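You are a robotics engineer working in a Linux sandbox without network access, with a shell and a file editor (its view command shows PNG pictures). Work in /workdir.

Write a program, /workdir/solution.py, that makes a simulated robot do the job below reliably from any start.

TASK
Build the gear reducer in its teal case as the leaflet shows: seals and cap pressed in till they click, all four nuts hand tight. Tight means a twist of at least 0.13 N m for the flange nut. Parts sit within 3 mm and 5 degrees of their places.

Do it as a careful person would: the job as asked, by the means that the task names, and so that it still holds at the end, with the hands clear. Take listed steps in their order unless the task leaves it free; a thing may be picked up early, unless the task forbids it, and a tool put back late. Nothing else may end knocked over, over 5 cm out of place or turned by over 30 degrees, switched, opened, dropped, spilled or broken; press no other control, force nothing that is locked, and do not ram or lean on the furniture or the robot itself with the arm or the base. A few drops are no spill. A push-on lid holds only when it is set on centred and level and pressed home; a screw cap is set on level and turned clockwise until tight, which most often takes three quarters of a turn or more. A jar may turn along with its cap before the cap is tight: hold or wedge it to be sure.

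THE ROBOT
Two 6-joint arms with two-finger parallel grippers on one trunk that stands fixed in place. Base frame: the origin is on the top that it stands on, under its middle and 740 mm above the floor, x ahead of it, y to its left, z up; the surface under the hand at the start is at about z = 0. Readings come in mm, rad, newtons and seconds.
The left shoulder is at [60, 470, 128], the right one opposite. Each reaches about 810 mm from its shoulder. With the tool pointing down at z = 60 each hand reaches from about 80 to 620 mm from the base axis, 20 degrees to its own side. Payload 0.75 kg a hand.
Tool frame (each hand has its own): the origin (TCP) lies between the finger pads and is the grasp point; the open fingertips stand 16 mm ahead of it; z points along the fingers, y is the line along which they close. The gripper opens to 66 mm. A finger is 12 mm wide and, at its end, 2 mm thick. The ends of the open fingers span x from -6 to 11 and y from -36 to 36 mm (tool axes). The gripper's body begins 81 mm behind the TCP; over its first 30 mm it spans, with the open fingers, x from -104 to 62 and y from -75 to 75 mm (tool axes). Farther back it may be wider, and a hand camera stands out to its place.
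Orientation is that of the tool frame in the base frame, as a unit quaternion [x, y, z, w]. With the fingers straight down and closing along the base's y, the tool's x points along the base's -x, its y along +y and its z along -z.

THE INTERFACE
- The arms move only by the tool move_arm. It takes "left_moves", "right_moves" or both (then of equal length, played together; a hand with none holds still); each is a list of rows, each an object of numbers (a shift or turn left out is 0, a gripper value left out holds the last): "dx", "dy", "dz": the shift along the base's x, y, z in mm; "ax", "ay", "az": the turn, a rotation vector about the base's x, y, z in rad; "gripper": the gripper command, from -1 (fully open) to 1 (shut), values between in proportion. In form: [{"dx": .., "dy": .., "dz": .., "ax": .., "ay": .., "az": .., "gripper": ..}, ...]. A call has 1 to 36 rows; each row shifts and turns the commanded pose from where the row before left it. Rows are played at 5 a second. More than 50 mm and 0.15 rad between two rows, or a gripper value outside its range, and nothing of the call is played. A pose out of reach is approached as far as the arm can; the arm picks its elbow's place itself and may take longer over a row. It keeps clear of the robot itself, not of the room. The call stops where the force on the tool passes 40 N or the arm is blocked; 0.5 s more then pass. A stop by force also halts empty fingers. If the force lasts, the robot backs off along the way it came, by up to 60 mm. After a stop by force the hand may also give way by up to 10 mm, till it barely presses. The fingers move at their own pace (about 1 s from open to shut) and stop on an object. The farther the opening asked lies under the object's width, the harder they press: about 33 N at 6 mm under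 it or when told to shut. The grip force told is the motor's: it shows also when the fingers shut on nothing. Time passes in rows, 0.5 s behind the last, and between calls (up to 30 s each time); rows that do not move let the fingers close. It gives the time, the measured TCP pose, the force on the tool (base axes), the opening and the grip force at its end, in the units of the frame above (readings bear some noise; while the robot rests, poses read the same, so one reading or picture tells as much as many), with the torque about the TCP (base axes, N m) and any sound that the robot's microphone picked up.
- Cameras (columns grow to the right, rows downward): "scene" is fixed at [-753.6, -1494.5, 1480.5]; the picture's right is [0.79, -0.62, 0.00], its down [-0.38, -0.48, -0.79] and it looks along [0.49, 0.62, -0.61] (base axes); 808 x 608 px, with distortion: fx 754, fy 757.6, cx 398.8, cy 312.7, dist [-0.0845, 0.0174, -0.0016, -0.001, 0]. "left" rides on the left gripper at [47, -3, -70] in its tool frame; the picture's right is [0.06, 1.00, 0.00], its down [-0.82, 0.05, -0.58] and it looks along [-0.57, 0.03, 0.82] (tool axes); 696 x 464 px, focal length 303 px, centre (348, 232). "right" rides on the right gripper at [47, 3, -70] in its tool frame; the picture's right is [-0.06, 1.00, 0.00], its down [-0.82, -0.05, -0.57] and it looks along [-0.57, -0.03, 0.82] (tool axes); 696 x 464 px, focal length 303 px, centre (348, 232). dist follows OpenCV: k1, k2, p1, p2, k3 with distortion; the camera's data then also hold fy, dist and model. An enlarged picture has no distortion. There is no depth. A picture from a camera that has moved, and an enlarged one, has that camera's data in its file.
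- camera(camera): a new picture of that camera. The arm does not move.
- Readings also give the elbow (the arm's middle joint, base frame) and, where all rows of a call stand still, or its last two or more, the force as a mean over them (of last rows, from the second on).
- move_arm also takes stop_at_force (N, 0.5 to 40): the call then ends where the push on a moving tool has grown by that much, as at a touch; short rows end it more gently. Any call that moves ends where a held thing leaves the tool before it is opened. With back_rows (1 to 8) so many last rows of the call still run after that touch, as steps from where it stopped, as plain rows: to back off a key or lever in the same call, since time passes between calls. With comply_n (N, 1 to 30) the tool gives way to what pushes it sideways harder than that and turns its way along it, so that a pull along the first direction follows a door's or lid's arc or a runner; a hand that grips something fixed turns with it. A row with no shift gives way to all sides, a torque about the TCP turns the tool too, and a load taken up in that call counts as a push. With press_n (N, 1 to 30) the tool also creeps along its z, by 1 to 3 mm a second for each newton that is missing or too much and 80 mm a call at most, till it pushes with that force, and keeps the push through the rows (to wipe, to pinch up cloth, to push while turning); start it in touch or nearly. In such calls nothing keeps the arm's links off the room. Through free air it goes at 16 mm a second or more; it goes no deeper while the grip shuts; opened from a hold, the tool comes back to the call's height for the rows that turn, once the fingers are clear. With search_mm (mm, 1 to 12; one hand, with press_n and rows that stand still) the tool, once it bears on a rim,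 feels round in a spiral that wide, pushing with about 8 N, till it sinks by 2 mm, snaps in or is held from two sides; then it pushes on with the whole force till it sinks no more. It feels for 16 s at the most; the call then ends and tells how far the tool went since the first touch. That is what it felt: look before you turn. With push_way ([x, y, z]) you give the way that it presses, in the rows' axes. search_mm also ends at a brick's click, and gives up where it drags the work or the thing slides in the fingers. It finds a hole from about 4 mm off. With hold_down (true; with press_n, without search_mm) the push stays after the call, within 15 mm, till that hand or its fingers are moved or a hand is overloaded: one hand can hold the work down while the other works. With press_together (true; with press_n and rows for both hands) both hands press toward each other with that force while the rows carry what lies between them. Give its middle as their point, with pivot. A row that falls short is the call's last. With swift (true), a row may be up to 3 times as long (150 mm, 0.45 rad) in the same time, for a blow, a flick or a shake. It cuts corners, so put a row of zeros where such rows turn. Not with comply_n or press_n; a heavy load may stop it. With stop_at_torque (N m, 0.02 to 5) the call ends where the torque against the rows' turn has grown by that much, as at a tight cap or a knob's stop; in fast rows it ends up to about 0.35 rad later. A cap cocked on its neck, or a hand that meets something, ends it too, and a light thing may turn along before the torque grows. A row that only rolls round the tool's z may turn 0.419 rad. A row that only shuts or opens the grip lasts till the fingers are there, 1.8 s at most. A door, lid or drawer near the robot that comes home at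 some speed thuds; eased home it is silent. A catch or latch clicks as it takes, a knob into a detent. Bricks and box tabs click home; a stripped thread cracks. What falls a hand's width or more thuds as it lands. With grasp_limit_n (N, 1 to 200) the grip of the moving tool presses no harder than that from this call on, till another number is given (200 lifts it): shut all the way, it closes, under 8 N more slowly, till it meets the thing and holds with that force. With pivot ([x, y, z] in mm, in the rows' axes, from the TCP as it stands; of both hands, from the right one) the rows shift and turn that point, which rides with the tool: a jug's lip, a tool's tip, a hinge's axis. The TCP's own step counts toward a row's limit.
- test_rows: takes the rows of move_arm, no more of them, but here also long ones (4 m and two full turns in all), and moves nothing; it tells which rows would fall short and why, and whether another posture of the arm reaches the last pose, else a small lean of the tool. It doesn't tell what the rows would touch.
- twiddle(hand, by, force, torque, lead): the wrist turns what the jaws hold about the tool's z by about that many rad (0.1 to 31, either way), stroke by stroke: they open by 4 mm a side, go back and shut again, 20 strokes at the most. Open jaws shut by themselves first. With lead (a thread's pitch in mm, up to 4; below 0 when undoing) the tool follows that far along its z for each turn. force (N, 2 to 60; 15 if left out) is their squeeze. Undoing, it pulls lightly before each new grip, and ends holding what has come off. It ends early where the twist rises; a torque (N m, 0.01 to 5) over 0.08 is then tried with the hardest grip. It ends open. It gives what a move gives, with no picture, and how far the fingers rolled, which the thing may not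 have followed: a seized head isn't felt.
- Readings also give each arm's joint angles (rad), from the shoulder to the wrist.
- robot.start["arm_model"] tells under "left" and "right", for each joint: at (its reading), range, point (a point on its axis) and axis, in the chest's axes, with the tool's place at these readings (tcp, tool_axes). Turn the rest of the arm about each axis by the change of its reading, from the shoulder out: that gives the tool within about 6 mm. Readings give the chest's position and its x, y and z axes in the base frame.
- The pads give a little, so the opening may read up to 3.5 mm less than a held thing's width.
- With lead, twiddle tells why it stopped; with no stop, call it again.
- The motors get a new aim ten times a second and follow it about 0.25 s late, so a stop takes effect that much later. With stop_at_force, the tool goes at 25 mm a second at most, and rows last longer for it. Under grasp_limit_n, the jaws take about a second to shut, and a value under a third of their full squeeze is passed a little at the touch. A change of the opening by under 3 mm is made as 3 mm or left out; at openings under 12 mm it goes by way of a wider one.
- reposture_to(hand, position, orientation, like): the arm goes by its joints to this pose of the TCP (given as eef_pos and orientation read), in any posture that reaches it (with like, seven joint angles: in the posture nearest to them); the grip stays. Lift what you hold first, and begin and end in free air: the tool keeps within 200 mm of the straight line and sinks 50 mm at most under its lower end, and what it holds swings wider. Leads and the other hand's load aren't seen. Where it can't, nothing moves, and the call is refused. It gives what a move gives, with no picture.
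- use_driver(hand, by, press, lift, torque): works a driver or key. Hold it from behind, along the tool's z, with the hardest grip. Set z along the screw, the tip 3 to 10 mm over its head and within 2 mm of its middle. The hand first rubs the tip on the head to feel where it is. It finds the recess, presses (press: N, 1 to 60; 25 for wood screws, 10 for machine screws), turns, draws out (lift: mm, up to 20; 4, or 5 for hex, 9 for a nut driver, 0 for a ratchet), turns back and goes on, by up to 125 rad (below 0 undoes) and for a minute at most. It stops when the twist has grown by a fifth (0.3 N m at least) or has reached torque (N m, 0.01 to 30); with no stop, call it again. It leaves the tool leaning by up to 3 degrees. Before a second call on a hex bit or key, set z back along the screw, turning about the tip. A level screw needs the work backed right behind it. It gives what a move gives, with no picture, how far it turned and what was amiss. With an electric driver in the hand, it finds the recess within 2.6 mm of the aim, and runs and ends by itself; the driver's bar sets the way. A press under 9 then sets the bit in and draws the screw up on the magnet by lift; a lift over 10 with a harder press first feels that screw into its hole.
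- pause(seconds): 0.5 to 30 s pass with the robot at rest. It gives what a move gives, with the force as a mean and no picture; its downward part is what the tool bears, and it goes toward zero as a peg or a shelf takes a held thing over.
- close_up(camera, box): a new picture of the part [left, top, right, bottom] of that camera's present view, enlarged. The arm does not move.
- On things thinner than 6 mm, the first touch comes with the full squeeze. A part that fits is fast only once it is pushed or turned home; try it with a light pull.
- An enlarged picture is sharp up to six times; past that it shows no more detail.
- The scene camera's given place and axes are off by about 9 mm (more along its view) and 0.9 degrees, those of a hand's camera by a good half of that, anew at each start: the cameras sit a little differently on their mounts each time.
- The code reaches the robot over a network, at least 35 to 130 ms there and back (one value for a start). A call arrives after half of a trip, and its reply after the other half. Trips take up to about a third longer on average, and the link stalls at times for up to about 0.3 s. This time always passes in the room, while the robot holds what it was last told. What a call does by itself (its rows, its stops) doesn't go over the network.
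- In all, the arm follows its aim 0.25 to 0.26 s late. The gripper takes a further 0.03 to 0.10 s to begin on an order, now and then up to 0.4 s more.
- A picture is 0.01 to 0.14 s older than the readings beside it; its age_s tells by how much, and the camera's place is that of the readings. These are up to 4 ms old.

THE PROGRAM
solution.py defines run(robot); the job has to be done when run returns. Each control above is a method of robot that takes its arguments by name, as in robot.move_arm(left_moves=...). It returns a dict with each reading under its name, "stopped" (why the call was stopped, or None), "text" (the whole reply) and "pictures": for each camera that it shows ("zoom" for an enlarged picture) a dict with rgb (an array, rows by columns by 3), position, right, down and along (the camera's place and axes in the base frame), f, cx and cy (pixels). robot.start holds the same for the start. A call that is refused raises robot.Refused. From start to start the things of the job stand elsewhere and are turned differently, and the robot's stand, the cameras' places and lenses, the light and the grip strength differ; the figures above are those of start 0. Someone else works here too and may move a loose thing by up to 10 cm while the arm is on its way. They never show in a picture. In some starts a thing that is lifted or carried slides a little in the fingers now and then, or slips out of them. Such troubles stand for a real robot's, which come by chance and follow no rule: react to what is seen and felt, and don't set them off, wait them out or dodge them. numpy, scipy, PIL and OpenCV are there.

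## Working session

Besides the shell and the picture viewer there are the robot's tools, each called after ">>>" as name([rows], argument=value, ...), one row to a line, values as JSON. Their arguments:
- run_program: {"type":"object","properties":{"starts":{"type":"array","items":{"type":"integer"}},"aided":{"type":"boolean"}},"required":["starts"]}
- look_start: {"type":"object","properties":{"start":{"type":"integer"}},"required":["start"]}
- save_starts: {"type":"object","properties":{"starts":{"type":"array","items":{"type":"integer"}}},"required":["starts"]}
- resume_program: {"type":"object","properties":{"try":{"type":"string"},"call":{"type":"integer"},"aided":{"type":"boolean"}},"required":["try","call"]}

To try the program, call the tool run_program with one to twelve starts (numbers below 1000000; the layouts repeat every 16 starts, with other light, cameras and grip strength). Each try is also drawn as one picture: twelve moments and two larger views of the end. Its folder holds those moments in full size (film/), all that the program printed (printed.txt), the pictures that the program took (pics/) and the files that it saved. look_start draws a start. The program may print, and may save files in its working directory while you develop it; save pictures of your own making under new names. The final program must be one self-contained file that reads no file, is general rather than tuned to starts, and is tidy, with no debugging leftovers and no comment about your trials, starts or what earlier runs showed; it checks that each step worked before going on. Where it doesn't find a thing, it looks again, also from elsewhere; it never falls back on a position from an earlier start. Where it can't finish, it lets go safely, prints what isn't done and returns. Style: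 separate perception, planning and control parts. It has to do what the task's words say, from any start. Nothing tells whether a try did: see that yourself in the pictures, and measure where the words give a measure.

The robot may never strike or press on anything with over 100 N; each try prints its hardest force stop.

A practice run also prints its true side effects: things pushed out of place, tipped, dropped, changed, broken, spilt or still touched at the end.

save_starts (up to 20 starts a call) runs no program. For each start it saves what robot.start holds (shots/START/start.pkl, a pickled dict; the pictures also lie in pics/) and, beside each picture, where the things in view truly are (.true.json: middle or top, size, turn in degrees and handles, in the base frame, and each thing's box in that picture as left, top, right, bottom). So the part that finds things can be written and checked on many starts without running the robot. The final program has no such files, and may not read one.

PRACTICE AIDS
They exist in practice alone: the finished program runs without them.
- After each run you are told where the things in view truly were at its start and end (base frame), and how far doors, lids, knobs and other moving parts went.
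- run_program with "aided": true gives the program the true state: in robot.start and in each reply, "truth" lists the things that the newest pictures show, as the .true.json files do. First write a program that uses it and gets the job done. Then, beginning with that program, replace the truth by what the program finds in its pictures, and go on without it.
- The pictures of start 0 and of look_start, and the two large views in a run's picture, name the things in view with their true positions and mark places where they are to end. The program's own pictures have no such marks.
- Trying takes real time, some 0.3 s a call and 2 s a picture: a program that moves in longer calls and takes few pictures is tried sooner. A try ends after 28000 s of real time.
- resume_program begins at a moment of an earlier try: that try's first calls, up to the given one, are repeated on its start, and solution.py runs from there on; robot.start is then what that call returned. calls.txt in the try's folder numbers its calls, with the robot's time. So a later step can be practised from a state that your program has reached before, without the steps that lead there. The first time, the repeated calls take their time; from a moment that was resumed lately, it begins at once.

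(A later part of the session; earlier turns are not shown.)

```bash
cd /workdir; cat src/e_vision.py src/f_calibration.py src/g_scene.py
```

```text
# ======================================================================================
# PERCEPTION: pictures and edge fitting
# ======================================================================================


class View:
    """A picture with its camera. 'read' is the camera's pose as read, 'pose' the best estimate."""

    def __init__(self, picture, side=None, tool_read=None, opening=None):
        self.side, self.tool_read, self.tool, self.opening = side, tool_read, tool_read, opening
        self.rgb = picture["rgb"]
        self.f, self.centre = picture["f"], np.array([picture["cx"], picture["cy"]], float)
        axes = np.array([picture["right"], picture["down"], picture["along"]], float).T
        self.read = pose(picture["position"], Rotation.from_matrix(axes).as_matrix())
        self.pose = self.read
        logs = np.log(cv2.GaussianBlur(self.rgb.astype(np.float32), (0, 0), 0.7) + 12)
        self.cues = logs @ np.float32([[1 / 3, 1, 0], [1 / 3, -1, 1], [1 / 3, 0, -1]])
        self.hidden = np.zeros(self.rgb.shape[:2], np.uint8)

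    @property
    def eye(self):
        return self.pose[:3, 3]

    def depth(self, points):
        return (points - self.eye) @ self.pose[:3, 2]

    def project(self, points):
        local = (np.asarray(points, float) - self.eye) @ self.pose[:3, :3]
        return local[..., :2] / np.maximum(local[..., 2:], 1.0) * self.f + self.centre

    def ray(self, pixels):
        flat = (np.asarray(pixels, float) - self.centre) / self.f
        return np.concatenate([flat, np.ones(flat.shape[:-1] + (1,))], -1) @ self.pose[:3, :3].T

    def on_level(self, pixels, z):
        rays = self.ray(pixels)
        return self.eye + rays * (z - self.eye[2]) / np.minimum(rays[..., 2:], -1e-3)

    def sample(self, pixels, image=None):
        pixels = np.asarray(pixels, np.float32)
        flat = pixels.reshape(-1, 2)
        padded = np.pad(flat, ((0, -len(flat) % 1024 + 1024), (0, 0))).reshape(-1, 1024, 2)
        image = self.cues if image is None else image
        values = cv2.remap(image, padded, None, cv2.INTER_LINEAR, borderMode=cv2.BORDER_REPLICATE)
        return values.reshape((-1,) + image.shape[2:])[:len(flat)].reshape(pixels.shape[:-1] + image.shape[2:])

    def shows(self, pixels, hidden=None):
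        height, width = self.hidden.shape
        inside = ((pixels > 3) & (pixels < (width - 4, height - 4))).all(-1)
        return inside & (self.sample(pixels, self.hidden if hidden is None else hidden) == 0)

    def hide(self, points, margin=3):
        """Marks the hull of these points as covered by something near."""
        points = points[self.depth(points) > 5]
        if len(points) > 2:
            hull = cv2.convexHull(np.clip(self.project(points), -20000, 20000).astype(np.int32))
            cv2.fillPoly(self.hidden, [hull], 255)
            cv2.polylines(self.hidden, [hull], True, 255, 2 * margin + 1)

    def normals(self, outline):
        """Pixels of an outline's points and the outward directions across it in the picture."""
        pixels = self.project(outline.points)
        along = unit(self.project(outline.points + 0.1 * outline.along) - pixels)
        normals = along[:, ::-1] * (1, -1)
        outward = self.project(outline.points + 0.1 * outline.across) - pixels
        return pixels, normals * np.where((outward * normals).sum(1) < 0, -1, 1)[:, None]


def edge_strength(change, cue):
    """How strongly colour changes look like the edges that their cues describe."""
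    vague = ~cue.any(-1)
    size = np.sqrt(((change * np.float32([0.7, 1.5, 1.5])) ** 2).sum(-1))
    return np.where(vague, size, (change * cue).sum(-1))


def find_edges(view, outline, reach, faint):
    """Looks across an outline for its edges. Gives pixels, normals, offsets and which were found."""
    pixels, normals = view.normals(outline)
    pitch = max(0.5, reach / 14)
    gap = max(1, int(round(1.0 / pitch)))
    offsets = np.arange(-np.ceil(reach / pitch) - gap, np.ceil(reach / pitch) + gap + 1) * pitch
    across = pixels[:, None] + offsets[None, :, None] * normals[:, None]
    sideways = normals[:, None, ::-1] * (1.2, -1.2)
    strips = sum(view.sample(across + k * sideways) for k in (-1, 0, 1)) / 3
    strength = edge_strength(strips[:, 2 * gap:] - strips[:, :-2 * gap], outline.cue[:, None])
    offsets = offsets[gap:-gap]
    peak = np.zeros(strength.shape, bool)
    peak[:, 1:-1] = (strength[:, 1:-1] >= strength[:, 2:]) & (strength[:, 1:-1] > strength[:, :-2])
    merit = np.sqrt(np.maximum(strength, 0)) * peak * (1 - 0.4 * (offsets / reach) ** 2)
    rows, best = np.arange(len(outline)), np.clip(merit.argmax(1), 1, len(offsets) - 2)
    before, at, after = (strength[rows, best + k] for k in (-1, 0, 1))
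    fine = np.clip(0.5 * (before - after) / np.minimum(before - 2 * at + after, -1e-6), -1, 1)
    found = peak[rows, best] & (at > faint)
    return pixels, normals, offsets[best] + fine * pitch, found


@dataclass
class Fit:
    """A shape's pose in a picture, what the picture tells of it and how well the edges agree."""
    pose: np.ndarray
    information: np.ndarray
    matched: int
    share: float

    def spread(self, prior):
        return np.linalg.inv(self.information + np.linalg.inv(prior))


def seen_outline(view, shape, frame):
    outline = shape(carry(inverse(frame), view.eye)).placed(frame)
    return outline[view.shows(view.project(outline.points)) & (view.depth(outline.points) > 10)]


def fit_shape(views, shape, guess, prior, reaches, start=None, faint=0.06):
    """Fits a shape (its outline as a function of the eye) to pictures. Reaches are in mm."""
    views = views if isinstance(views, list) else [views]
    frame, stiffness = guess if start is None else start, np.linalg.inv(prior)
    information, matched, total = np.zeros((6, 6)), 0, 0
    for reach in reaches:
        slopes, misses, grains, total = [], [], [], 0
        for view in views:
            outline = seen_outline(view, shape, frame)
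            if len(outline) < 4:
                continue
            scale = view.f / np.median(view.depth(outline.points))
            window = max(2.0, reach * scale)
            pixels, normals, offsets, found = find_edges(view, outline, window, faint)
            points, flat = outline.points[found], (pixels[found] - view.centre) / view.f
            gradient = np.c_[normals[found], -(normals[found] * flat).sum(1)] @ view.pose[:3, :3].T
            gradient *= view.f / view.depth(points)[:, None]
            slopes.append(np.c_[gradient, np.cross(points - frame[:3, 3], gradient)])
            misses.append(offsets[found])
            grains.append(np.tile([max(0.6, 0.12 * scale), window], (found.sum(), 1)))
            total += len(outline)
        if not total:
            return Fit(frame, np.zeros((6, 6)), 0, 0.0)
        slopes, misses, (grain, window) = np.vstack(slopes), np.concatenate(misses), np.vstack(grains).T
        pull, step = difference(guess, frame), np.zeros(6)
        for shrink in (0.7, 0.5, 0.35, 0.25, 0.2, 0.2):
            width = np.maximum(grain, window * shrink)
            weights = 1 / (1 + ((misses - slopes @ step) / width) ** 2) ** 2 / (2.5 * width) ** 2
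            information = slopes.T @ (slopes * weights[:, None])
            step = np.linalg.solve(information + stiffness, slopes.T @ (weights * misses) + stiffness @ pull)
        matched = int((abs(misses - slopes @ step) < 1.6 * grain).sum())
        frame = nudged(frame, step)
    return Fit(frame, information, matched, matched / total)


def edge_score(view, outline, pixels, normals, gap):
    """The mean edge strength along outlines drawn at these pixels (any leading axes)."""
    smooth = cv2.GaussianBlur(view.cues, (0, 0), 0.6 * gap)
    change = view.sample(pixels + gap * normals, smooth) - view.sample(pixels - gap * normals, smooth)
    return (np.clip(edge_strength(change, outline.cue), -0.3, 0.3) * view.shows(pixels)).mean(-1)


def best_shifts(view, shape, frame, reach, pitch, count=1):
    """Slides a shape sideways to the line of sight, and gives the poses at which its edges match best."""
    outline = seen_outline(view, shape, frame)
    if len(outline) < 8:
        return [frame]
    outline = outline[::max(1, len(outline) // 150)]
    depth = np.median(view.depth(outline.points))
    scale = view.f / depth
    pixels, normals = view.normals(outline)
    steps = np.arange(-reach, reach + 0.1, pitch) * scale
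    grid = np.stack(np.meshgrid(steps, steps), -1)
    score = edge_score(view, outline, pixels + grid[:, :, None], normals, max(1.0, 0.8 * pitch * scale))
    score = np.where(score >= cv2.dilate(score.astype(np.float32), np.ones((5, 5))) - 1e-6, score, -1)
    order = np.argsort(-score.ravel())[:count]
    return [shifted(frame, view.pose[:3, :2] @ shift / scale) for shift in grid.reshape(-1, 2)[order]]


# ======================================================================================
# PERCEPTION: calibration
# ======================================================================================


class Calibration:
    """One Gaussian over each arm's reading errors, its camera's mount and the case's pose.

    An arm has 27 numbers: six joint offsets, a shift and a turn of the tool, a shift that grows
    with the tool's place, and a shift and a turn of the camera on the tool.
    """
    ARM = np.r_[rad([0.8, 0.4, 0.4, 2.5, 1.8, 1.5]), [4.0] * 3, rad([0.3] * 3), [0.004] * 9, [5.0] * 3, rad([0.4] * 3)]
    CASE = np.r_[60.0, 60.0, 0.05, rad([0.02, 0.02, 20.0])]
    SPANS = {"left": slice(0, 27), "right": slice(27, 54)}
    MIDDLE = np.array([330.0, 0.0, 170.0])

    def __init__(self, arms):
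        self.arms = arms
        self.scale = np.r_[self.ARM, self.ARM, self.CASE]
        self.state, self.covariance = np.zeros(60), np.diag(self.scale ** 2)
        self.rough_case = np.eye(4)

    def _numbers(self, side, state):
        return (self.state if state is None else state)[self.SPANS[side]]

    def case(self, state=None):
        return nudged(self.rough_case, (self.state if state is None else state)[54:])

    def tool(self, side, read, state=None):
        """Where a tool truly is when it is read at this pose."""
        arm, numbers = self.arms[side], self._numbers(side, state)
        q = arm.solve(read)
        step = difference(arm.tool(q + numbers[:6]), arm.tool(q)) + numbers[6:12]
        step[:3] += numbers[12:21].reshape(3, 3) @ (read[:3, 3] - self.MIDDLE)
        return nudged(read, step)

    def reading_for(self, side, tool):
        """What the tool's pose will read when it truly is at this pose."""
        read = tool
        for _ in range(3):
            read = nudged(read, difference(tool, self.tool(side, read)))
        return read

    def mount(self, view, state=None):
        return nudged(inverse(view.tool_read) @ view.read, self._numbers(view.side, state)[21:])

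    def camera(self, view, state=None):
        return self.tool(view.side, view.tool_read, state) @ self.mount(view, state)

    def place(self, view):
        """Gives a hand camera's view the best known poses, and marks what its fingers cover."""
        view.tool, view.pose = self.tool(view.side, view.tool_read), self.camera(view)
        view.hidden[:] = 0
        for corners in finger_hulls(view.opening):
            view.hide(carry(view.tool, corners), int(view.f / 60))
        return view

    def learn_case(self, view, fit):
        assumed = view.pose
        return self._learn(lambda state: assumed @ inverse(self.camera(view, state)) @ self.case(state),
                           fit, spread(0.2, 0.06))

    def learn_fingers(self, view, fit):
        assumed = view.pose
        return self._learn(lambda state: assumed @ inverse(self.mount(view, state)), fit, spread(0.3, 0.1))

    def _learn(self, predict, fit, floor):
        """An iterated Kalman step. A fit that is far off the prediction is left out."""
        noise = fit.spread(spread(50, 20)) + floor
        state = self.state
        for _ in range(2):
            expected = predict(state)
            slopes = np.array([difference(predict(state + 0.01 * size * axis), expected) / (0.01 * size)
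                               for size, axis in zip(self.scale, np.eye(60))]).T
            miss = difference(fit.pose, expected) + slopes @ (state - self.state)
            weight = np.linalg.inv(slopes @ self.covariance @ slopes.T + noise)
            gain = self.covariance @ slopes.T @ weight
            state = self.state + gain @ miss
        if miss @ weight @ miss > 45:
            return False
        self.state, self.covariance = state, self.covariance - gain @ slopes @ self.covariance
        return True

# ======================================================================================
# PERCEPTION: colours and the case
# ======================================================================================

TABLE_TINT = np.float32([0.13, 0.33])


def tints(view):
    """A view's cues with the table's brightness taken as 0 and the colour cast taken out."""
    sample = view.cues[::4, ::4][view.hidden[::4, ::4] == 0]
    table = TABLE_TINT
    for width in (0.2, 0.1, 0.07):
        near = sample[(abs(sample[:, 1:] - table) < width).all(1) & (sample[:, 0] > 4.0)]
        if len(near) < 50:
            return view.cues - np.float32([4.9, 0, 0])
        table = np.median(near[:, 1:], axis=0)
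    return view.cues - np.float32(np.r_[np.median(near[:, 0]), table - TABLE_TINT])


def blobs(mask):
    """The pixels of each connected patch of a mask, the largest first."""
    count, labels, stats, _ = cv2.connectedComponentsWithStats(mask.astype(np.uint8))
    order = 1 + np.argsort(-stats[1:, cv2.CC_STAT_AREA])
    return [np.argwhere(labels == label)[:, ::-1].astype(float) for label in order[:30]]


def spot_case(views):
    """Roughly where the case stands: its floor is the largest reddish patch."""
    best, best_area = None, 1500.0
    for view in views:
        tint = tints(view)
        for pixels in blobs((tint[..., 1] > 0.42) & (tint[..., 2] < 0.45) & (view.hidden == 0))[:1]:
            points = view.on_level(pixels, FLOOR)
            area = (view.depth(points) ** 3).sum() / view.f ** 2 / (view.eye[2] - FLOOR)
            if area > best_area:
                best, best_area = points.mean(0) * (1, 1, 0), area
    return best


def search_case(view, rough, spins, reach):
    """Fits the empty case in a view whose camera may be some degrees off."""
    starts = []
    for spin in spins:
        frame = best_shifts(view, empty_case, spun(rough, spin), reach, 3)[0]
        starts.append(fit_shape(view, empty_case, frame, spread(10, 3, spin=8), [7, 6, 4, 3]))
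    frame = max(starts, key=lambda fit: fit.matched).pose
    tilts = [nudged(frame, np.r_[0, 0, 0, tilt]) for tilt in 0.06 * np.array([0 * X, X, -X, Y, -Y])]
    fits = [fit_shape(view, empty_case, best_shifts(view, empty_case, tilted, 8, 2)[0], spread(10, 3), [5, 4, 3, 2, 1.5, 1, 1])
            for tilted in tilts]
    return max(fits, key=lambda fit: fit.matched)


def fit_fingers(view, reach):
    """Finds the hand's own fingers in its picture, as a pose of the tool."""
    def shape(_eye):
        return finger_outline(view.opening)

    view.hidden[:] = 0
    starts = [view.tool]
    if reach:
        starts = [best_shifts(view, shape, shifted(view.tool, depth * view.pose[:3, 2]), reach, 1)[0] for depth in (-8, 0, 8)]
    fits = [fit_shape(view, shape, start, spread(6, 0.4), [4, 3, 2, 1, 0.5, 0.5], faint=0.15) for start in starts]
    return max(fits, key=lambda fit: fit.matched)


# ======================================================================================
# PERCEPTION: measuring parts
# ======================================================================================

FINE_REACHES = [1.5, 1.0, 0.8, 0.6, 0.5]


def best_spin(view, shape, frame, period, count):
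    """Turns a shape about its axis to where its edges match best."""
    def score(turned):
        outline = seen_outline(view, shape, turned)
        return edge_score(view, outline, *view.normals(outline), 1.5) if len(outline) > 8 else -1

    return max((spun(frame, angle) for angle in np.arange(count) * period / count), key=score)


def measure_on_table(view, item, reach):
    """Fits a part that stands within reach of where it is thought to be."""
    part, fits = item.part, []
    middle = carry(item.pose, 0.7 * part.height * Z)
    for frame in best_shifts(view, part, item.pose, reach, max(0.8, reach / 14), 3):
        seen = view.on_level(view.project(middle + frame[:3, 3] - item.place), middle[2])
        frame = shifted(item.pose, seen - middle)
        if part.fold > 1:
            frame = best_spin(view, part, frame, 2 * np.pi / part.fold, 8)
        fits.append(fit_shape(view, part, frame, spread(3, 0.3, 1.5, 5), [2.5] * (part.fold == 1) + FINE_REACHES))
    return max(fits, key=lambda fit: fit.matched)


def measure_in_hand(view, part, expected):
    """Fits a held part. The pads let it slide along them and pitch, but hardly anything else."""
    axes, pads = np.kron(np.eye(2), view.tool[:3, :3]), carry(view.tool, [PAD, 0, TIP - 3])
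    prior = np.diag(np.r_[2.5, 0.6, 2.5, rad([1.0, 3.0, 2.0])] ** 2)
    lever = moved_origin(expected[:3, 3] - pads)
    prior = lever @ axes @ prior @ axes.T @ lever.T
    fits = [fit_shape(view, part, expected, prior, FINE_REACHES, start)
            for start in [expected] + best_shifts(view, part, expected, 7, 0.7, 2)]
    for pitch in rad([5, -5, 10, -10, 16, -16, 23, -23]):
        if max(fit.share for fit in fits) < 0.6:
            start = best_shifts(view, part, turned_about(expected, pads, pitch * view.tool[:3, 1]), 9, 0.7)[0]
            fits.append(fit_shape(view, part, start, prior, FINE_REACHES))
    return max(fits, key=lambda fit: fit.matched)


def measure_in_seat(view, part, shape, seat):
    """Fits a part that has been set on its seat. It may stand too high or be cocked."""
    prior = spread(0.7, 6, 4, 4)
    starts = [raised(seat, height) for height in (0, 3, 7, 12)]
    starts += [nudged(seat, np.r_[0.22 * part.radius * Z, 0.22 * way]) for way in radial(np.arange(6) * np.pi / 3)]
    fits = []
    for start in starts:
        if part.fold > 1:
            start = best_spin(view, shape, start, 2 * np.pi / part.fold, 8)
        fits.append(fit_shape(view, shape, start, prior, FINE_REACHES))
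        if fits[-1].share > 0.7:
            break
    return max(fits, key=lambda fit: fit.matched)


def measure_key(view, shaft):
    """How clearly the hollow shaft's key shows, and the shaft's pose with its x through the key."""
    frame = fit_shape(view, HOLLOW_SHAFT, shaft, spread(1.5, 0.5, 1, 0.01), FINE_REACHES).pose
    towards = heading(carry(inverse(frame), view.eye))
    angles = towards + rad(np.arange(-75, 76, 1.0))
    outlines = [KEY.placed(spun(frame, angle)) for angle in angles]
    pixels, normals = (np.array(column) for column in zip(*map(view.normals, outlines)))
    scores = edge_score(view, KEY, pixels, normals, 2.0)
    return scores.max(), spun(shaft, angles[scores.argmax()])


def measure_assembly(view, bench, held=()):
    """Where the case appears to be from the arm's present posture."""
    shape = bench.assembly(view.eye, held)
    lever = moved_origin(bench.case.place - view.tool[:3, 3])
    prior = lever @ spread(1.5, 0.3) @ lever.T
    return fit_shape(view, shape, bench.case.pose, prior, [3, 2, 1.5, 1, 0.7, 0.7])
```

```bash
cd /workdir; cat src/g_survey.py src/h_plan.py src/l_cell.py
```

```text
# ======================================================================================
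# PERCEPTION: finding the things on the bench
# ======================================================================================


def ramp(values, zero, one):
    return np.clip((values - zero) / (one - zero), 0, 1)


def colour_maps(view):
    """How much each pixel of a view is of each colour, from 0 to 255."""
    tint = tints(view)
    light, red, yellow = np.moveaxis(tint, -1, 0)
    rough = cv2.GaussianBlur(abs(tint - cv2.GaussianBlur(tint, (0, 0), 3)).sum(-1), (0, 0), 2.5)
    maps = {"table": ramp(abs(red - 0.135), 0.09, 0.05) * ramp(abs(yellow - 0.335), 0.14, 0.08)
            * ramp(light, -0.9, -0.6) * ramp(rough, 0.16, 0.08),
            "red": cv2.dilate(ramp(red, 0.28, 0.45), np.ones((5, 5))),
            "green": cv2.dilate(ramp(red, -0.05, -0.18) * ramp(yellow, 0.25, 0.38), np.ones((5, 5))),
            "grey": cv2.dilate(ramp(yellow, 0.26, 0.16) * ramp(abs(red - 0.04), 0.14, 0.08) * ramp(light, -1.1, -0.7), np.ones((3, 3))),
            "yellow": ramp(yellow, 0.65, 0.85),
            "bronze": ramp(yellow, 0.38, 0.5) * ramp(red, -0.05, 0.05) * ramp(light, -0.8, -0.5),
            "teal": ramp(red, -0.15, -0.3) * ramp(yellow, 0.25, 0.1),
            "black": ramp(light, -0.6, -0.9) * ramp(yellow, 0.28, 0.2),
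            "dim": ramp(light, -0.35, -0.75),
            "pale": ramp(yellow, 0.29, 0.23) * ramp(abs(red - 0.05), 0.08, 0.05) * ramp(light, -0.35, -0.15),
            "rough": ramp(rough, 0.07, 0.2)}
    return {name: cv2.pyrDown((255 * values).astype(np.uint8)) for name, values in maps.items()}


class Chart:
    """The bench as seen from straight above, put together from many views, for any height."""
    CORNER, CELL, SHAPE = np.array([0.0, -620.0]), 2.0, (620, 370)

    def __init__(self, views):
        self.views, self.layers = views, {}
        self.colours = [colour_maps(view) for view in views]
        self.weights = []
        for view in views:
            pixels = np.stack(np.meshgrid(*(np.arange(0, size, 2) for size in view.hidden.shape[::-1])), -1)
            self.weights.append((view.shows(pixels) * np.maximum(-unit(view.ray(pixels))[..., 2], 0) ** 10).astype(np.float32))

    def place(self, cell):
        return np.r_[self.CORNER + self.CELL * np.asarray(cell), 0]

    def layer(self, colour, z):
        """How much of a colour lies on the level z. A half stands for what no view shows."""
        z = 8 * round(z / 8)
        if (colour, z) not in self.layers:
            total, weight = np.full(self.SHAPE, 0.0005, np.float32), np.full(self.SHAPE, 0.001, np.float32)
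            for view, colours, weights in zip(self.views, self.colours, self.weights):
                lens = np.array([[view.f, 0, view.centre[0]], [0, view.f, view.centre[1]], [0, 0, 2]])
                warp = lens @ view.pose[:3, :3].T @ np.c_[self.CELL * X, self.CELL * Y, self.place((0, 0)) + z * Z - view.eye]
                both = cv2.warpPerspective(np.dstack([weights * colours[colour] / 255, weights]), warp, self.SHAPE[::-1],
                                           flags=cv2.INTER_LINEAR | cv2.WARP_INVERSE_MAP)
                total, weight = total + both[..., 0], weight + both[..., 1]
            self.layers[colour, z] = (255 * total / weight).astype(np.uint8)
        return self.layers[colour, z]

    def match(self, swatches):
        """How well swatches fit at each cell, from 0 to 1."""
        score = 1.0
        for colour, points in swatches:
            total = np.zeros(self.SHAPE, np.float32)
            for point in points:
                slide = np.float32([[1, 0, -round(point[0] / self.CELL)], [0, 1, -round(point[1] / self.CELL)]])
                total += cv2.warpAffine(self.layer(colour.split()[-1], point[2]), slide, self.SHAPE[::-1],
                                        flags=cv2.INTER_NEAREST, borderValue=128)
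            share = total / (255 * len(points))
            score = score * (0.05 + 0.95 * (1 - share if colour.startswith("not") else share))
        return score ** (1 / len(swatches))

    def proposals(self, part, tilt, count):
        """The places where a part's colours fit best, as (score, pose)."""
        spins = rad(np.arange(0, 360 / (1 if tilt else part.fold), 12 if tilt else 6)) if tilt or part.fold in (1, 2) and part is not WHEEL else [0.0]
        best, best_spin = np.zeros(self.SHAPE, np.float32), np.zeros(self.SHAPE)
        for spin in spins:
            frame = part.resting(tilt, spin)
            score = self.match([(colour, carry(frame, points)) for colour, points in (fallen_swatches(part, tilt) if tilt else part.swatches)])
            best_spin[score > best], best = spin, np.maximum(best, score)
        rows, columns = np.nonzero(best >= cv2.dilate(best, np.ones((15, 15))))
        order = np.argsort(-best[rows, columns])[:count]
        return [(float(best[row, column]), shifted(part.resting(tilt, best_spin[row, column]), self.place((column, row))))
                for row, column in zip(rows[order], columns[order])]


def fallen_swatches(part, tilt):
    """A shaft that lies on its side covers the table along its axis and leaves it bare beside it."""
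    heights = np.linspace(4, part.height - 4, 12)
    radii = [max(tube.outer for tube in part.pieces if tube.low - 3 <= z <= tube.high + 3) for z in heights]
    flanks_ = np.array([[0, side * radius, z] for z, radius in zip(heights, radii) for side in (1, -1)])
    return [("not table", np.vstack([heights[:, None] * Z, flanks_ * (1, 0.7, 1)])), ("rough", flanks_ * (1, 0.9, 1)),
            ("table", np.vstack([flanks_ + 11 * np.sign(flanks_) * Y, [-14 * Z, (part.height + 14) * Z]]))]

# ======================================================================================
# PLANNING: tool poses and reach
# ======================================================================================

SIDES = {"left": 1, "right": -1}


def tool_axes(facing, lean=0.0):
    """A tool that points down, its camera looking towards 'facing' and its tip leaning that way."""
    return turn(facing * Z) @ turn(-lean * Y) @ TOOL_DOWN


def elbow_room(arm, tool):
    """How far an elbow may still swing out to the left, where the wall is."""
    q = arm.solve(tool)
    elbow = arm.shoulder[1] + arm.upper * np.sin(q[1] + arm.crook) * np.sin(q[0])
    return abs(arm.shoulder[1]) + 30 - elbow


def reachable(arm, tool, spare=20.0):
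    """Whether an arm takes a pose with length to spare, inside its ranges, clear of its shoulder and with its elbow in."""
    if arm.stretch(tool) < spare:
        return False
    q = arm.solve(tool)
    in_range = (q > arm.low + 0.15).all() and (q < arm.high - 0.15).all() and abs(q[3]) < 1.2 and q[4] > 0.25
    body = carry(tool, [0, 0, -95]) - arm.shoulder
    apart = body[2] > 85 or length(body[:2]) > (156 if abs(q[5]) < 0.2 else 190)
    return in_range and apart and elbow_room(arm, tool) > 0


def within_reach(arm, tool, spare=14.0, point=(0, 0, 0)):
    """A tool swung about one of its points as far as the arm's reach and its elbow ask."""
    axis = np.cross(radial(heading(tool[:3, 3] - arm.shoulder)), Z)
    for _ in range(90):
        way = 1 if arm.stretch(tool) < spare else -1 if elbow_room(arm, tool) < -5 else 0
        if not way:
            break
        tool = turned_about(tool, carry(tool, point), way * rad(0.5) * axis)
    return tool


def viewpoint(hand, target, distance, swing=0.0, lean=0.0):
    """A tool pose from which the camera sees a target clear of the fingers."""
    mount = hand.calibration.mount(hand.camera)
    local = mount[:3, 3] + distance * np.array([-np.sin(rad(17)), 0, np.cos(rad(17))])
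    outward = heading(target - hand.arm.shoulder)
    axes = tool_axes(outward + swing, lean)
    for _ in range(30):
        if hand.arm.stretch(pose(target - axes @ local, axes)) >= 20:
            break
        axes = turn(rad(2) * np.cross(radial(outward), Z)) @ axes
    return pose(target - axes @ local, axes)


# ======================================================================================
# PLANNING: grasps
# ======================================================================================

LEANS = rad([0, 4, -4, 8, -8, 12, -12, 16, -16, 20, -20, 25, -25, 30, -30])
FACINGS = rad(np.arange(0, 360, 10))


def box_points(low, high, pitch):
    grids = np.meshgrid(*(np.linspace(a, b, int((b - a) / pitch) + 2) for a, b in zip(low, high)))
    points = np.stack(grids, -1).reshape(-1, 3)
    return points[((points == low) | (points == high)).any(1)]


def finger_points():
    """Points on a finger, with y counted from its pad."""
    layers = []
    for z in np.r_[TIP:-30:-4, -34:-81:-9]:
        low, high = (np.interp(-z, [-TIP, 20, 50], edge) for edge in ([-2.5, -16, -26], [9, 14, 17]))
        layers.append(box_points((low, 0, z), (high, min(42, 2 + 0.575 * (TIP - z)), z), 6 if z > -30 else 10))
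    return np.unique(np.vstack(layers), axis=0)


FINGER_POINTS = finger_points()
BODY_POINTS = np.vstack([box_points((-25, -75, -111), (35, 75, -81), 11), box_points((42, -15, -100), (66, 15, -66), 9),
                         box_points((-104, -22, -140), (-55, 22, -92), 11)])


def hand_points(opening):
    return np.vstack([(FINGER_POINTS + opening / 2 * Y) * (1, side, 1) for side in (1, -1)] + [BODY_POINTS])


def grasp_pose(grip, facing, lean):
    """The tool's pose in the frame of the part that it grips."""
    axes, depth = tool_axes(facing, lean), (grip.high - grip.low) / 2
    middle = np.r_[grip.centre, grip.low + depth] + grip.aside * axes[:, 1]
    return pose(middle - axes @ [PAD, 0, TIP - depth], axes)


@dataclass
class Seat:
    """Where a part is to go."""
    pose: np.ndarray
    rims: tuple                 # the heights above it at which the part may catch on its way down
    release: float = 0.0        # the fingers get no farther than this above it
    keyed: bool = False         # whether the part's turn about its axis matters
    hosts: tuple = ()           # things that the fingertips may touch
    twists: tuple = (0.0,)      # turns to try where it catches

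    @property
    def entry(self):
        return self.rims[0]


@dataclass
class Hold:
    """How a hand takes a part: the tool's facing in the part's frame at the pick and at the seat."""
    side: str
    grip: Grip
    lean: float
    taken: float
    set_down: float
    merit: float

    @property
    def grasp(self):
        return grasp_pose(self.grip, self.taken, self.lean)


def rate_tool(arm, tool, rise, points, clearance):
    """The merit of working at a tool pose that is reached from so far above."""
    if not (reachable(arm, tool, 18) and reachable(arm, raised(tool, rise), 12)):
        return -np.inf
    room = clearance(carry(tool, points))
    if room < 1.0:
        return -np.inf
    return 8 * np.log(room) - 0.12 * max(0.0, 50 - arm.stretch(tool)) - 0.8 * arm.solve(tool)[5] ** 2


def plan_hold(bench, arms, item, seat):
    """The best way for one hand to take a part to a seat, or None."""
    at_pick, at_seat = bench.clearance([item]), bench.clearance([item, *seat.hosts])
    best = None
    for grip in item.part.grips:
        opened, loosened = hand_points(grip.width + 2 * grip.room), hand_points(grip.width + 3)
        takes = np.array(grip.facings) if grip.facings else FACINGS
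        sets = takes if seat.keyed else FACINGS
        for lean in LEANS:
            toll = 0.35 * np.degrees(abs(lean)) + (6 if grip.aside else 0)
            if best and best.merit > 16 * np.log(12) - toll:
                break
            for side, arm in arms.items():
                placed = np.array([rate_tool(arm, raised(seat.pose, seat.release) @ grasp_pose(grip, facing, lean),
                                             seat.entry - seat.release + 10, loosened, at_seat) for facing in sets])
                if not np.isfinite(placed).any():
                    continue
                picked = np.array([rate_tool(arm, item.pose @ grasp_pose(grip, facing, lean), 25, opened, at_pick)
                                   for facing in takes])
                take, put = ((picked + placed).argmax(),) * 2 if seat.keyed else (picked.argmax(), placed.argmax())
                merit = picked[take] + placed[put] - toll
                if np.isfinite(merit) and (best is None or merit > best.merit):
                    best = Hold(side, grip, lean, takes[take], sets[put], merit)
    return best


def plan_press(bench, arms, item, spans):
    """A hand, its pose and its opening for pressing on a part's top with both fingertips."""
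    clearance, best, best_merit = bench.clearance([item]), None, -np.inf
    for span in spans:
        points, grip = hand_points(span), Grip(span, item.part.height, item.part.height)
        for lean in LEANS:
            for side, arm in arms.items():
                for facing in FACINGS:
                    tool = item.pose @ raised(grasp_pose(grip, facing, lean), 5 * abs(np.sin(lean)))
                    merit = rate_tool(arm, tool, 20, points, clearance) - 0.7 * np.degrees(abs(lean))
                    if merit > best_merit:
                        best, best_merit = (side, tool, span), merit
            if best_merit > 8 * np.log(12) - 0.7 * np.degrees(abs(lean)):
                break
    return best

# ======================================================================================
# CONTROL: looking round and calibrating
# ======================================================================================

CLEAR_LEVEL = 165.0
# Where each hand stops to look at the bench, and how far it leans forward there.
SWEEPS = {"left": [(380, 140, 0.15), (250, 130, -0.03), (110, 150, -0.1), (250, 340, -0.08), (440, 340, 0.0)],
          "right": [(390, -130, 0.15), (250, -120, -0.03), (110, -140, -0.1), (150, -340, -0.1), (300, -380, -0.05), (470, -350, 0.05)]}


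class Cell:
    """The two hands and what is known of their surroundings."""

    def __init__(self, robot):
        self.link = Link(robot)
        chest = np.array(robot.start["chest position"])
        self.calibration = Calibration({side: Kinematics(robot.start["arm_model"][side], chest) for side in SIDES})
        self.hands = {side: Hand(self.link, side, self.calibration) for side in SIDES}

    @property
    def case(self):
        return self.calibration.case()

    def park(self, hand):
        """Takes a hand to its own side, out of the other one's way."""
        goal = pose([330, hand.arm.shoulder[1] * 0.88, 260], tool_axes(0))
        if length(difference(goal, hand.tool)[:3]) > 30:
            hand.travel(goal, CLEAR_LEVEL + 30)

    def take(self, side):
        """Gives one hand the bench."""
        self.park(self.hands["left" if side == "right" else "right"])
        return self.hands[side]

    def calibrate_fingers(self, hand):
        for index, opening in enumerate((WIDEST, 48, 32)):
            hand.grip(opening)
            view = hand.look(carry(hand.tool, [[20, -48, TIP], [-30, 48, 0]]))
            fit = fit_fingers(view, 0 if index else 14)
            if fit.share < 0.5 or not self.calibration.learn_fingers(view, fit):
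                raise Trouble(f"the {hand.side} camera does not show its fingers as expected")

    def sweep(self, hand):
        """Pictures of one half of the bench from high up."""
        views, (height, width) = [], hand.camera.hidden.shape
        for x, y, lean in SWEEPS[hand.side]:
            hand.travel(within_reach(hand.arm, pose([x, y, 290], tool_axes(0, lean))), CLEAR_LEVEL, opening=WIDEST)
            views += [hand.look(box=[left, 0, left + width // 2, height // 2]) for left in (0, width // 2)]
        return views

    def calibrate_arm(self, hand, spins):
        """Looks at the empty case in several postures and learns the arm's errors from it."""
        learned = 0
        postures = [(250, 0, 0), (235, -0.9, 0.1), (250, -0.4, 0.45), (235, 0.9, 0.1), (300, 0.4, -0.15), (225, 0, 0.2)]
        for distance, swing, lean in postures:
            hand.travel(viewpoint(hand, carry(self.case, [0, -12, 40]), distance, swing, lean), CLEAR_LEVEL - 25)
            view = hand.look()
            if learned:
                start = best_shifts(view, empty_case, self.case, 8, 2)[0]
                fit = fit_shape(view, empty_case, start, spread(10, 3), [4, 3, 2, 1.5, 1, 1])
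            else:
                fit = search_case(view, self.case, spins, 60 if len(spins) > 1 else 36)
                if len(spins) > 1 and fit.share > 0.42:
                    self.calibration.rough_case = pose(self.case[:3, 3], turn(heading(fit.pose[:3, 0]) * Z))
            learned += fit.share > 0.42 and self.calibration.learn_case(view, fit)
            note("case", hand.side, round(fit.share, 2), learned)
        if learned < 3:
            raise Trouble(f"the {hand.side} camera does not find the case")

    def look_round(self):
        """Calibrates both arms and gives pictures of the whole bench."""
        views = []
        for side in SIDES:
            hand = self.take(side)
            views += self.sweep(hand)
            self.calibrate_fingers(hand)
        rough = spot_case([self.calibration.place(view) for view in views])
        if rough is None:
            raise Trouble("the case is not in sight")
        self.calibration.rough_case = pose(rough)
        for side, spins in (("right", np.arange(0, 2 * np.pi, rad(15))), ("left", [0.0])):
            hand = self.take(side)
            hand.grip(WIDEST)
            self.calibrate_arm(hand, spins)
        return [self.calibration.place(view) for view in views]
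```

```bash
cd /workdir; cat src/k_hand.py src/m_skills.py
```

```text
# ======================================================================================
# CONTROL: the arms
# ======================================================================================

ROW_KEYS = ("dx", "dy", "dz", "ax", "ay", "az")
WIDEST = 66.0
FINGERTIPS = np.array([PAD, 0, TIP])
# How widely each joint's resting place scatters from move to move.
SCATTER = np.array([1.7, 1.5, 4.0, 1.9, 3.5, 2.4]) / 1000
# Joint steps too small to be worth starting: the other joints make up for them.
STICKING = np.array([0.4, 13.0, 1.0, 1.0, 0.8, 1.5]) / 1000


def joint_play(arm, q):
    """Half the play that friction leaves between each joint and its command."""
    span = length((arm.tool(q)[:3, 3] - arm.shoulder)[:2])
    return np.array([2.6, 2 + 0.03 * span, 6.5, 3.2, 2.5, 2.4]) / 1000


class Link:
    """The robot with its newest readings."""

    def __init__(self, robot):
        self.robot, self.readings = robot, robot.start

    def call(self, name, **arguments):
        self.readings = getattr(self.robot, name)(**arguments)
        return self.readings

    def picture(self, camera, box=None):
        reply = self.robot.camera(camera=camera) if box is None else self.robot.close_up(camera=camera, box=box)
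        return reply["pictures"][camera if box is None else "zoom"]


class Hand:
    """An arm with its gripper and camera. Its goals are true poses of the tool."""

    def __init__(self, link, side, calibration):
        self.link, self.side, self.calibration = link, side, calibration
        self.arm = calibration.arms[side]
        self.lose_course()
        self.camera = View(link.readings["pictures"][side], side, self.read, self.opening)

    def _reading(self, name):
        return self.link.readings[f"{self.side}_{name}"]

    @property
    def read(self):
        return pose(self._reading("eef_pos"), Rotation.from_quat(self._reading("orientation")).as_matrix())

    @property
    def tool(self):
        return self.calibration.tool(self.side, self.read)

    @property
    def opening(self):
        return self._reading("gripper_width")

    @property
    def force(self):
        return np.array(self._reading("wrist_force"))

    # ---- pictures

    def look(self, points=None, box=None):
        """A picture, enlarged to hold these points or this box of pixels if any are given."""
        if points is not None:
            camera, size = self.camera, np.array(self.camera.rgb.shape[1::-1])
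            camera.pose = self.tool @ self.calibration.mount(camera)
            pixels = np.clip(camera.project(points), 0, size)
            half = size / 2 * np.clip((np.ptp(pixels, axis=0) / size).max(), 1 / 6, 1)
            middle = np.clip((pixels.min(0) + pixels.max(0)) / 2, half, size - half)
            box = [int(edge) for edge in np.r_[middle - half, middle + half]]
        return self.calibration.place(View(self.link.picture(self.side, box), self.side, self.read, self.opening))

    # ---- where the joints rest, their scatter apart

    def lose_course(self):
        self.course, self.doubt = self.arm.solve(self.read), np.full(6, 0.02 ** 2)
        self.bearing = np.zeros(6)      # the way that each joint last moved
        self.sag = np.zeros(6)          # how far each joint's command lies beyond it, play apart

    def correct_course(self):
        """A Kalman step with the readings of a hand that touches nothing."""
        surprise = self.arm.solve(self.read) - self.course
        doubt = np.maximum(self.doubt, surprise ** 2 - 4 * SCATTER ** 2)
        gain = doubt / (doubt + SCATTER ** 2)
        self.course, self.sag, self.doubt = self.course + gain * surprise, self.sag - gain * surprise, doubt * (1 - gain)

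    @property
    def aim(self):
        """Where the tool would rest if it touched nothing."""
        return self.calibration.tool(self.side, self.arm.tool(self.course))

    # ---- motions

    def _joint_path(self, goals, pace, point):
        """Joint angles, row by row, along straight legs. A wide turn follows the joints' own way."""
        path, start = [], self.arm.tool(self.course)
        for goal in goals:
            end = self.calibration.reading_for(self.side, goal)
            q_start, q_end = self.arm.solve(start), self.arm.solve(end)
            step, roll = difference(end, start), abs(q_end - q_start)[5]
            count = int(np.ceil(max(length(step[:3]) / pace, max(length(step[3:]), roll) / 0.135, 1e-6)))
            for share in np.arange(1, count + 1) / count:
                tool = nudged(start, share * step)
                if max(length(step[3:]), roll) > 0.6:
                    tool[:3, :3] = self.arm.tool(q_start + share * (q_end - q_start))[:3, :3]
                path.append(self.arm.solve(within_reach(self.arm, tool, 8, point)))
            start = end
        return path

    def _rows(self, path, point):
        """Rows that lead the joints along a path, taking up their play where they turn back."""
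        now, bearing, moving = self.course, self.bearing, np.zeros(6, bool)
        rows, command = [], self.arm.tool(now + self.sag + bearing * joint_play(self.arm, now))
        for q in path:
            going = np.ones(6, bool)
            for joint in (1, 2, 3, 0, 4, 5):
                step = q[joint] - now[joint]
                going[joint] = abs(step) > STICKING[joint] or moving[joint] and step * bearing[joint] > 0
                if not going[joint]:
                    q = self.arm.with_joints_held(q, now, ~going, point)
            bearing = np.where(going, np.sign(q - now), bearing)
            now, moving, last = q, moving | going, command
            command = self.arm.tool(now + self.sag + bearing * joint_play(self.arm, now))
            step = difference(command, last)
            count = int(np.ceil(max(length(step[:3]) / 49.5, length(step[3:]) / 0.148, 1e-6)))
            rows += [dict(zip(ROW_KEYS, map(float, step / count))) for _ in range(count)]
        self.doubt = self.doubt + (0.025 * length(now - self.course)) ** 2 + (0.25 * SCATTER) ** 2
        self.doubt += (0.15 * (bearing - self.bearing) * joint_play(self.arm, now)) ** 2
        self.course, self.bearing = now, bearing
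        return rows

    def play(self, rows, **options):
        """Plays rows. Gives why they were stopped, or None."""
        for first in range(0, len(rows), 36):
            stopped = self.link.call("move_arm", **{f"{self.side}_moves": rows[first:first + 36]}, **options)["stopped"]
            if stopped:
                self.lose_course()
                return stopped
        return None

    def move(self, *goals, point=FINGERTIPS, pace=45.0, opening=None, touch=False, **options):
        """Moves through the goals. 'point' rides on the tool and is kept on its course most exactly."""
        rows = self._rows(self._joint_path(goals, pace, point), point) + [{"dz": 0.0}] * 2
        if opening is not None:
            rows[0]["gripper"] = self._grip_value(opening)
        stopped = self.play(rows, **options)
        if not (stopped or touch):
            self.correct_course()
        return stopped

    def travel(self, goal, level, **options):
        """Goes up to a level, across and down to the goal."""
        ends = [within_reach(self.arm, raised(end, level - end[2, 3])) for end in (self.aim, goal) if end[2, 3] < level - 5]
        if self.move(*ends, goal, **options):
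            raise Trouble(f"the {self.side} arm was stopped on its way")

    def settle(self, goal, point=FINGERTIPS, sideways=1.0, upward=1.5, tries=3):
        """Moves in free air until a point that rides on the tool is where the goal puts it."""
        for _ in range(tries):
            miss = carry(goal, point) - carry(self.tool, point)
            if length(miss[:2]) < sideways and abs(miss[2]) < upward:
                return
            self.move(goal, point=point, pace=12)

    def above(self, goal):
        return (carry(self.tool, FINGERTIPS) - carry(goal, FINGERTIPS))[2]

    def descend(self, goal):
        """Lowers the fingers to where they may touch something. Tells whether they got there."""
        self.move(goal, pace=7, touch=True)
        if 1.0 < abs(self.above(goal)) < 4:
            self.move(raised(goal, -0.8 * self.above(goal)), touch=True)
        return self.above(goal) < 1.8

    @property
    def clicked(self):
        return any(word in line for line in self.link.readings["text"].splitlines() if line.startswith("heard")
                   for word in ("snap", "click"))

    def bear_down(self, force):
        """Pushes down harder and harder, up to a force or a click, and eases off. Tells whether it clicked."""
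        depth, clicked = 0.0, False
        while not clicked and self.force[2] < force and depth < 1.6 * force:
            step = float(np.clip(0.7 * (force - self.force[2]), 3, 12))
            if self.play([{"dz": -step / 3}] * 3 + [{"dz": 0.0}] * 2):
                return self.clicked
            depth, clicked = depth + step, self.clicked
            note("   bear", depth, self.force, self.tool[:3, 3])
        if depth:
            self.play([{"dz": depth / 4}] * 4)
        return clicked

    @staticmethod
    def _grip_value(opening):
        return float(np.clip(1 - 2 * opening / WIDEST, -1, 1))

    def grip(self, opening, **options):
        """Sets the fingers and waits for them."""
        self.play([{"gripper": self._grip_value(opening)}], **options)
        return self.opening

# ======================================================================================
# CONTROL: handling parts
# ======================================================================================

# Where a part is tried, one after the other, when it does not enter its seat.
PECKS = np.vstack([np.zeros((3, 3)), (0.5 + 0.1 * np.arange(15))[:, None] * radial(2.4 * np.arange(15))])


class Slipped(Trouble):
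    """A part is no longer between the fingers."""


def around(points, margin):
    return np.vstack([points + margin * way for way in (X, -X, Y, -Y)])


class Carrier:
    """A hand that deals with one part."""

    def __init__(self, cell, bench, item, hold):
        self.bench, self.item, self.hold, self.grip = bench, item, hold, hold.grip
        self.hand = cell.take(hold.side)
        self.in_hand = inverse(hold.grasp)
        self.target, self.offset, self.aside = None, np.eye(4), np.zeros(3)

    @property
    def pose(self):
        return self.hand.tool @ self.in_hand

    @property
    def level(self):
        """The height at which the tool carries the part over everything."""
        return CLEAR_LEVEL - TIP + self.in_hand[2, 3]

    def sight(self, reach):
        """Measures the part where it stands."""
        view = self.hand.look(around(self.item.hull, reach + 4))
        fit = measure_on_table(view, self.item, reach)
        note("sight", self.item.part.name, round(fit.share, 2), deg(difference(fit.pose, self.item.pose)))
        if fit.share < 0.35:
            raise Trouble(f"the {self.item.part.name} is not where it was")
        self.item.pose = fit.pose

    def pick(self):
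        hand, item, grip = self.hand, self.item, self.grip
        over = item.part.height - grip.low
        hand.travel(within_reach(hand.arm, raised(item.pose @ self.hold.grasp, over + 35)), CLEAR_LEVEL, opening=WIDEST)
        self.sight(9)
        for _ in range(4):
            hand.move(raised(item.pose @ self.hold.grasp, over + 14), pace=20)
            hand.grip(WIDEST)
            self.sight(3)
            goal = item.pose @ self.hold.grasp
            hand.move(raised(goal, over + 5), pace=10, opening=grip.width + 2 * grip.room)
            hand.settle(raised(goal, over + 5), sideways=1.5, upward=2.5)
            if hand.descend(goal):
                break
            note("STALLED", deg(difference(hand.tool, goal)))
        else:
            raise Trouble(f"the fingers do not get round the {item.part.name}")
        note("at grasp", deg(difference(hand.tool, goal)))
        hand.grip(0, grasp_limit_n=grip.force)
        note("gripped", hand.opening, grip.width, deg(difference(hand.tool, goal)))
        self.in_hand = inverse(hand.tool) @ item.pose
        self.in_hand[1, 3] = inverse(self.hold.grasp)[1, 3]
        self.check_grip()
        hand.move(raised(hand.aim, 30), pace=12)

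    def check_grip(self):
        if not -5 < self.hand.opening - self.grip.width < 3:
            raise Slipped(f"the {self.item.part.name} is not between the fingers")

    def measure(self):
        """Measures the part in the fingers."""
        self.check_grip()
        view = self.hand.look(around(carry(self.pose, self.item.part.hull), 7))
        fit = measure_in_hand(view, self.item.part, self.pose)
        before = self.in_hand
        if fit.share > 0.3:
            self.in_hand = inverse(view.tool) @ fit.pose
        note("in hand", round(fit.share, 2), fit.matched, deg(difference(self.in_hand, before)), "from plan", deg(difference(self.in_hand, inverse(self.hold.grasp))))

    def measure_case(self):
        fit = measure_assembly(self.hand.look(), self.bench, [Item(self.item.part, self.pose)])
        self.offset = fit.pose @ inverse(self.bench.case.pose)
        note("case seen", round(fit.share, 2), fit.matched, deg(difference(self.offset @ self.target, self.target)))

    def goal(self, height):
        return shifted(self.offset @ self.target, height * Z + self.aside) @ inverse(self.in_hand)

    def go(self, height, **options):
        """Moves the part to a height above its seat."""
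        stopped = self.hand.move(self.goal(height), point=self.in_hand[:3, 3], **options)
        note("   go %.1f" % height, self.aside[:2], deg(self.miss()), self.hand.force)
        return stopped

    def miss(self):
        """The part's pose seen from its seat."""
        return difference(self.pose, self.offset @ self.target)

    @property
    def height(self):
        return self.miss()[2]

    def bring(self, seat):
        """Carries the part to just above the place where it enters its seat."""
        hand = self.hand
        self.target = spun(seat.pose, self.hold.set_down - self.hold.taken)
        self.measure()
        hand.travel(within_reach(hand.arm, self.goal(seat.entry + 60)), self.level, pace=40)
        self.measure()
        self.measure_case()
        self.go(seat.entry + 16, pace=12)
        self.measure()
        self.measure_case()
        self.go(seat.entry + 9, pace=8)

    def pass_rim(self, rim, twists, free):
        """Lowers the part lightly, at one place after the other, until it sinks past a rim."""
        target, aside = self.target, self.aside
        for attempt, peck in enumerate(PECKS):
            self.target, self.aside = spun(target, twists[attempt % len(twists)]), aside + peck
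            if attempt or self.height > rim + 6:
                self.go(rim + 4, pace=5, touch=not free)
            if attempt % 2:
                self.measure()
            self.go(rim - 3.5, pace=2.5, touch=True)
            if self.height < rim - 1.6:
                note("ENTERED", rim, attempt)
                return
        raise Trouble(f"the {self.item.part.name} does not enter its place")

    def insert(self, seat):
        for index, rim in enumerate(seat.rims):
            self.pass_rim(rim, seat.twists, index == 0)
        if self.height > seat.release + 1:
            self.go(seat.release, pace=4, touch=True)

    def let_go(self):
        """Opens as far as there is room, and lifts the fingers clear."""
        hand, grip = self.hand, self.grip
        clearance = self.bench.clearance([self.item])
        fitting = (room for room in np.arange(grip.room, 2.5, -1) if
                   clearance(carry(hand.tool, hand_points(grip.width + 2 * room))) > 1)
        hand.grip(grip.width + 2 * next(fitting, 2.5))
        hand.move(raised(hand.aim, 12), raised(hand.aim, max(40, STUD_TOP + 25 - hand.aim[2, 3])), pace=12)


def inspect(hand, bench, item):
    """How far a part is from its place in the case, as a step, or None if it is not seen there."""
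    hand.grip(WIDEST)
    offset = measure_assembly(hand.look(), bench).pose @ inverse(bench.case.pose)
    view = hand.look(around(item.hull, 12))
    fit = measure_in_seat(view, item.part, bench.uncovered(item), offset @ item.pose)
    miss = difference(fit.pose, offset @ item.pose)
    note("INSPECT", item.part.name, round(fit.share, 2), fit.matched, deg(miss))
    return miss if fit.share > 0.3 else None


def press(cell, bench, item, spans, force):
    """Presses on a part with both fingertips."""
    side, goal, span = plan_press(bench, cell.calibration.arms, item, spans)
    hand = cell.take(side)
    hand.travel(within_reach(hand.arm, raised(goal, 60)), CLEAR_LEVEL, opening=WIDEST)
    goal = measure_assembly(hand.look(), bench).pose @ inverse(bench.case.pose) @ goal
    hand.move(raised(goal, 22), pace=15, opening=span)
    hand.move(raised(goal, 14), pace=8)
    hand.move(raised(goal, -2), pace=4, touch=True)
    note("touched", side, span, deg(difference(hand.tool, goal)), hand.force)
    note("CLICK", hand.bear_down(force))
    hand.move(raised(goal, 25), raised(goal, 60), pace=12)
    return hand


def find_key(cell, shaft):
    """Looks round the hollow shaft for its key, and turns the shaft's frame to it."""
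    hand = cell.take("right")

    def look_from(direction):
        hand.travel(within_reach(hand.arm, pose(shaft.place + (shaft.part.height + 35) * Z, tool_axes(direction + np.pi))), 0, opening=WIDEST)
        return measure_key(hand.look(around(carry(shaft.pose, [10 * Z, 75 * Z]), 22)), shaft.pose)

    inward = heading(hand.arm.shoulder - shaft.place)
    sightings = [look_from(inward + swing) for swing in (-2.1, 0, 2.1)]
    note("key", [(round(s, 3), round(np.degrees(heading(f[:3, 0])))) for s, f in sightings])
    _, frame = max(sightings, key=lambda sighting: sighting[0])
    score, shaft.pose = look_from(inward + np.clip(wrap(heading(frame[:3, 0]) - inward), -2.7, 2.7))
    note("KEY", score, np.degrees(heading(shaft.pose[:3, 0])) + 90)
```

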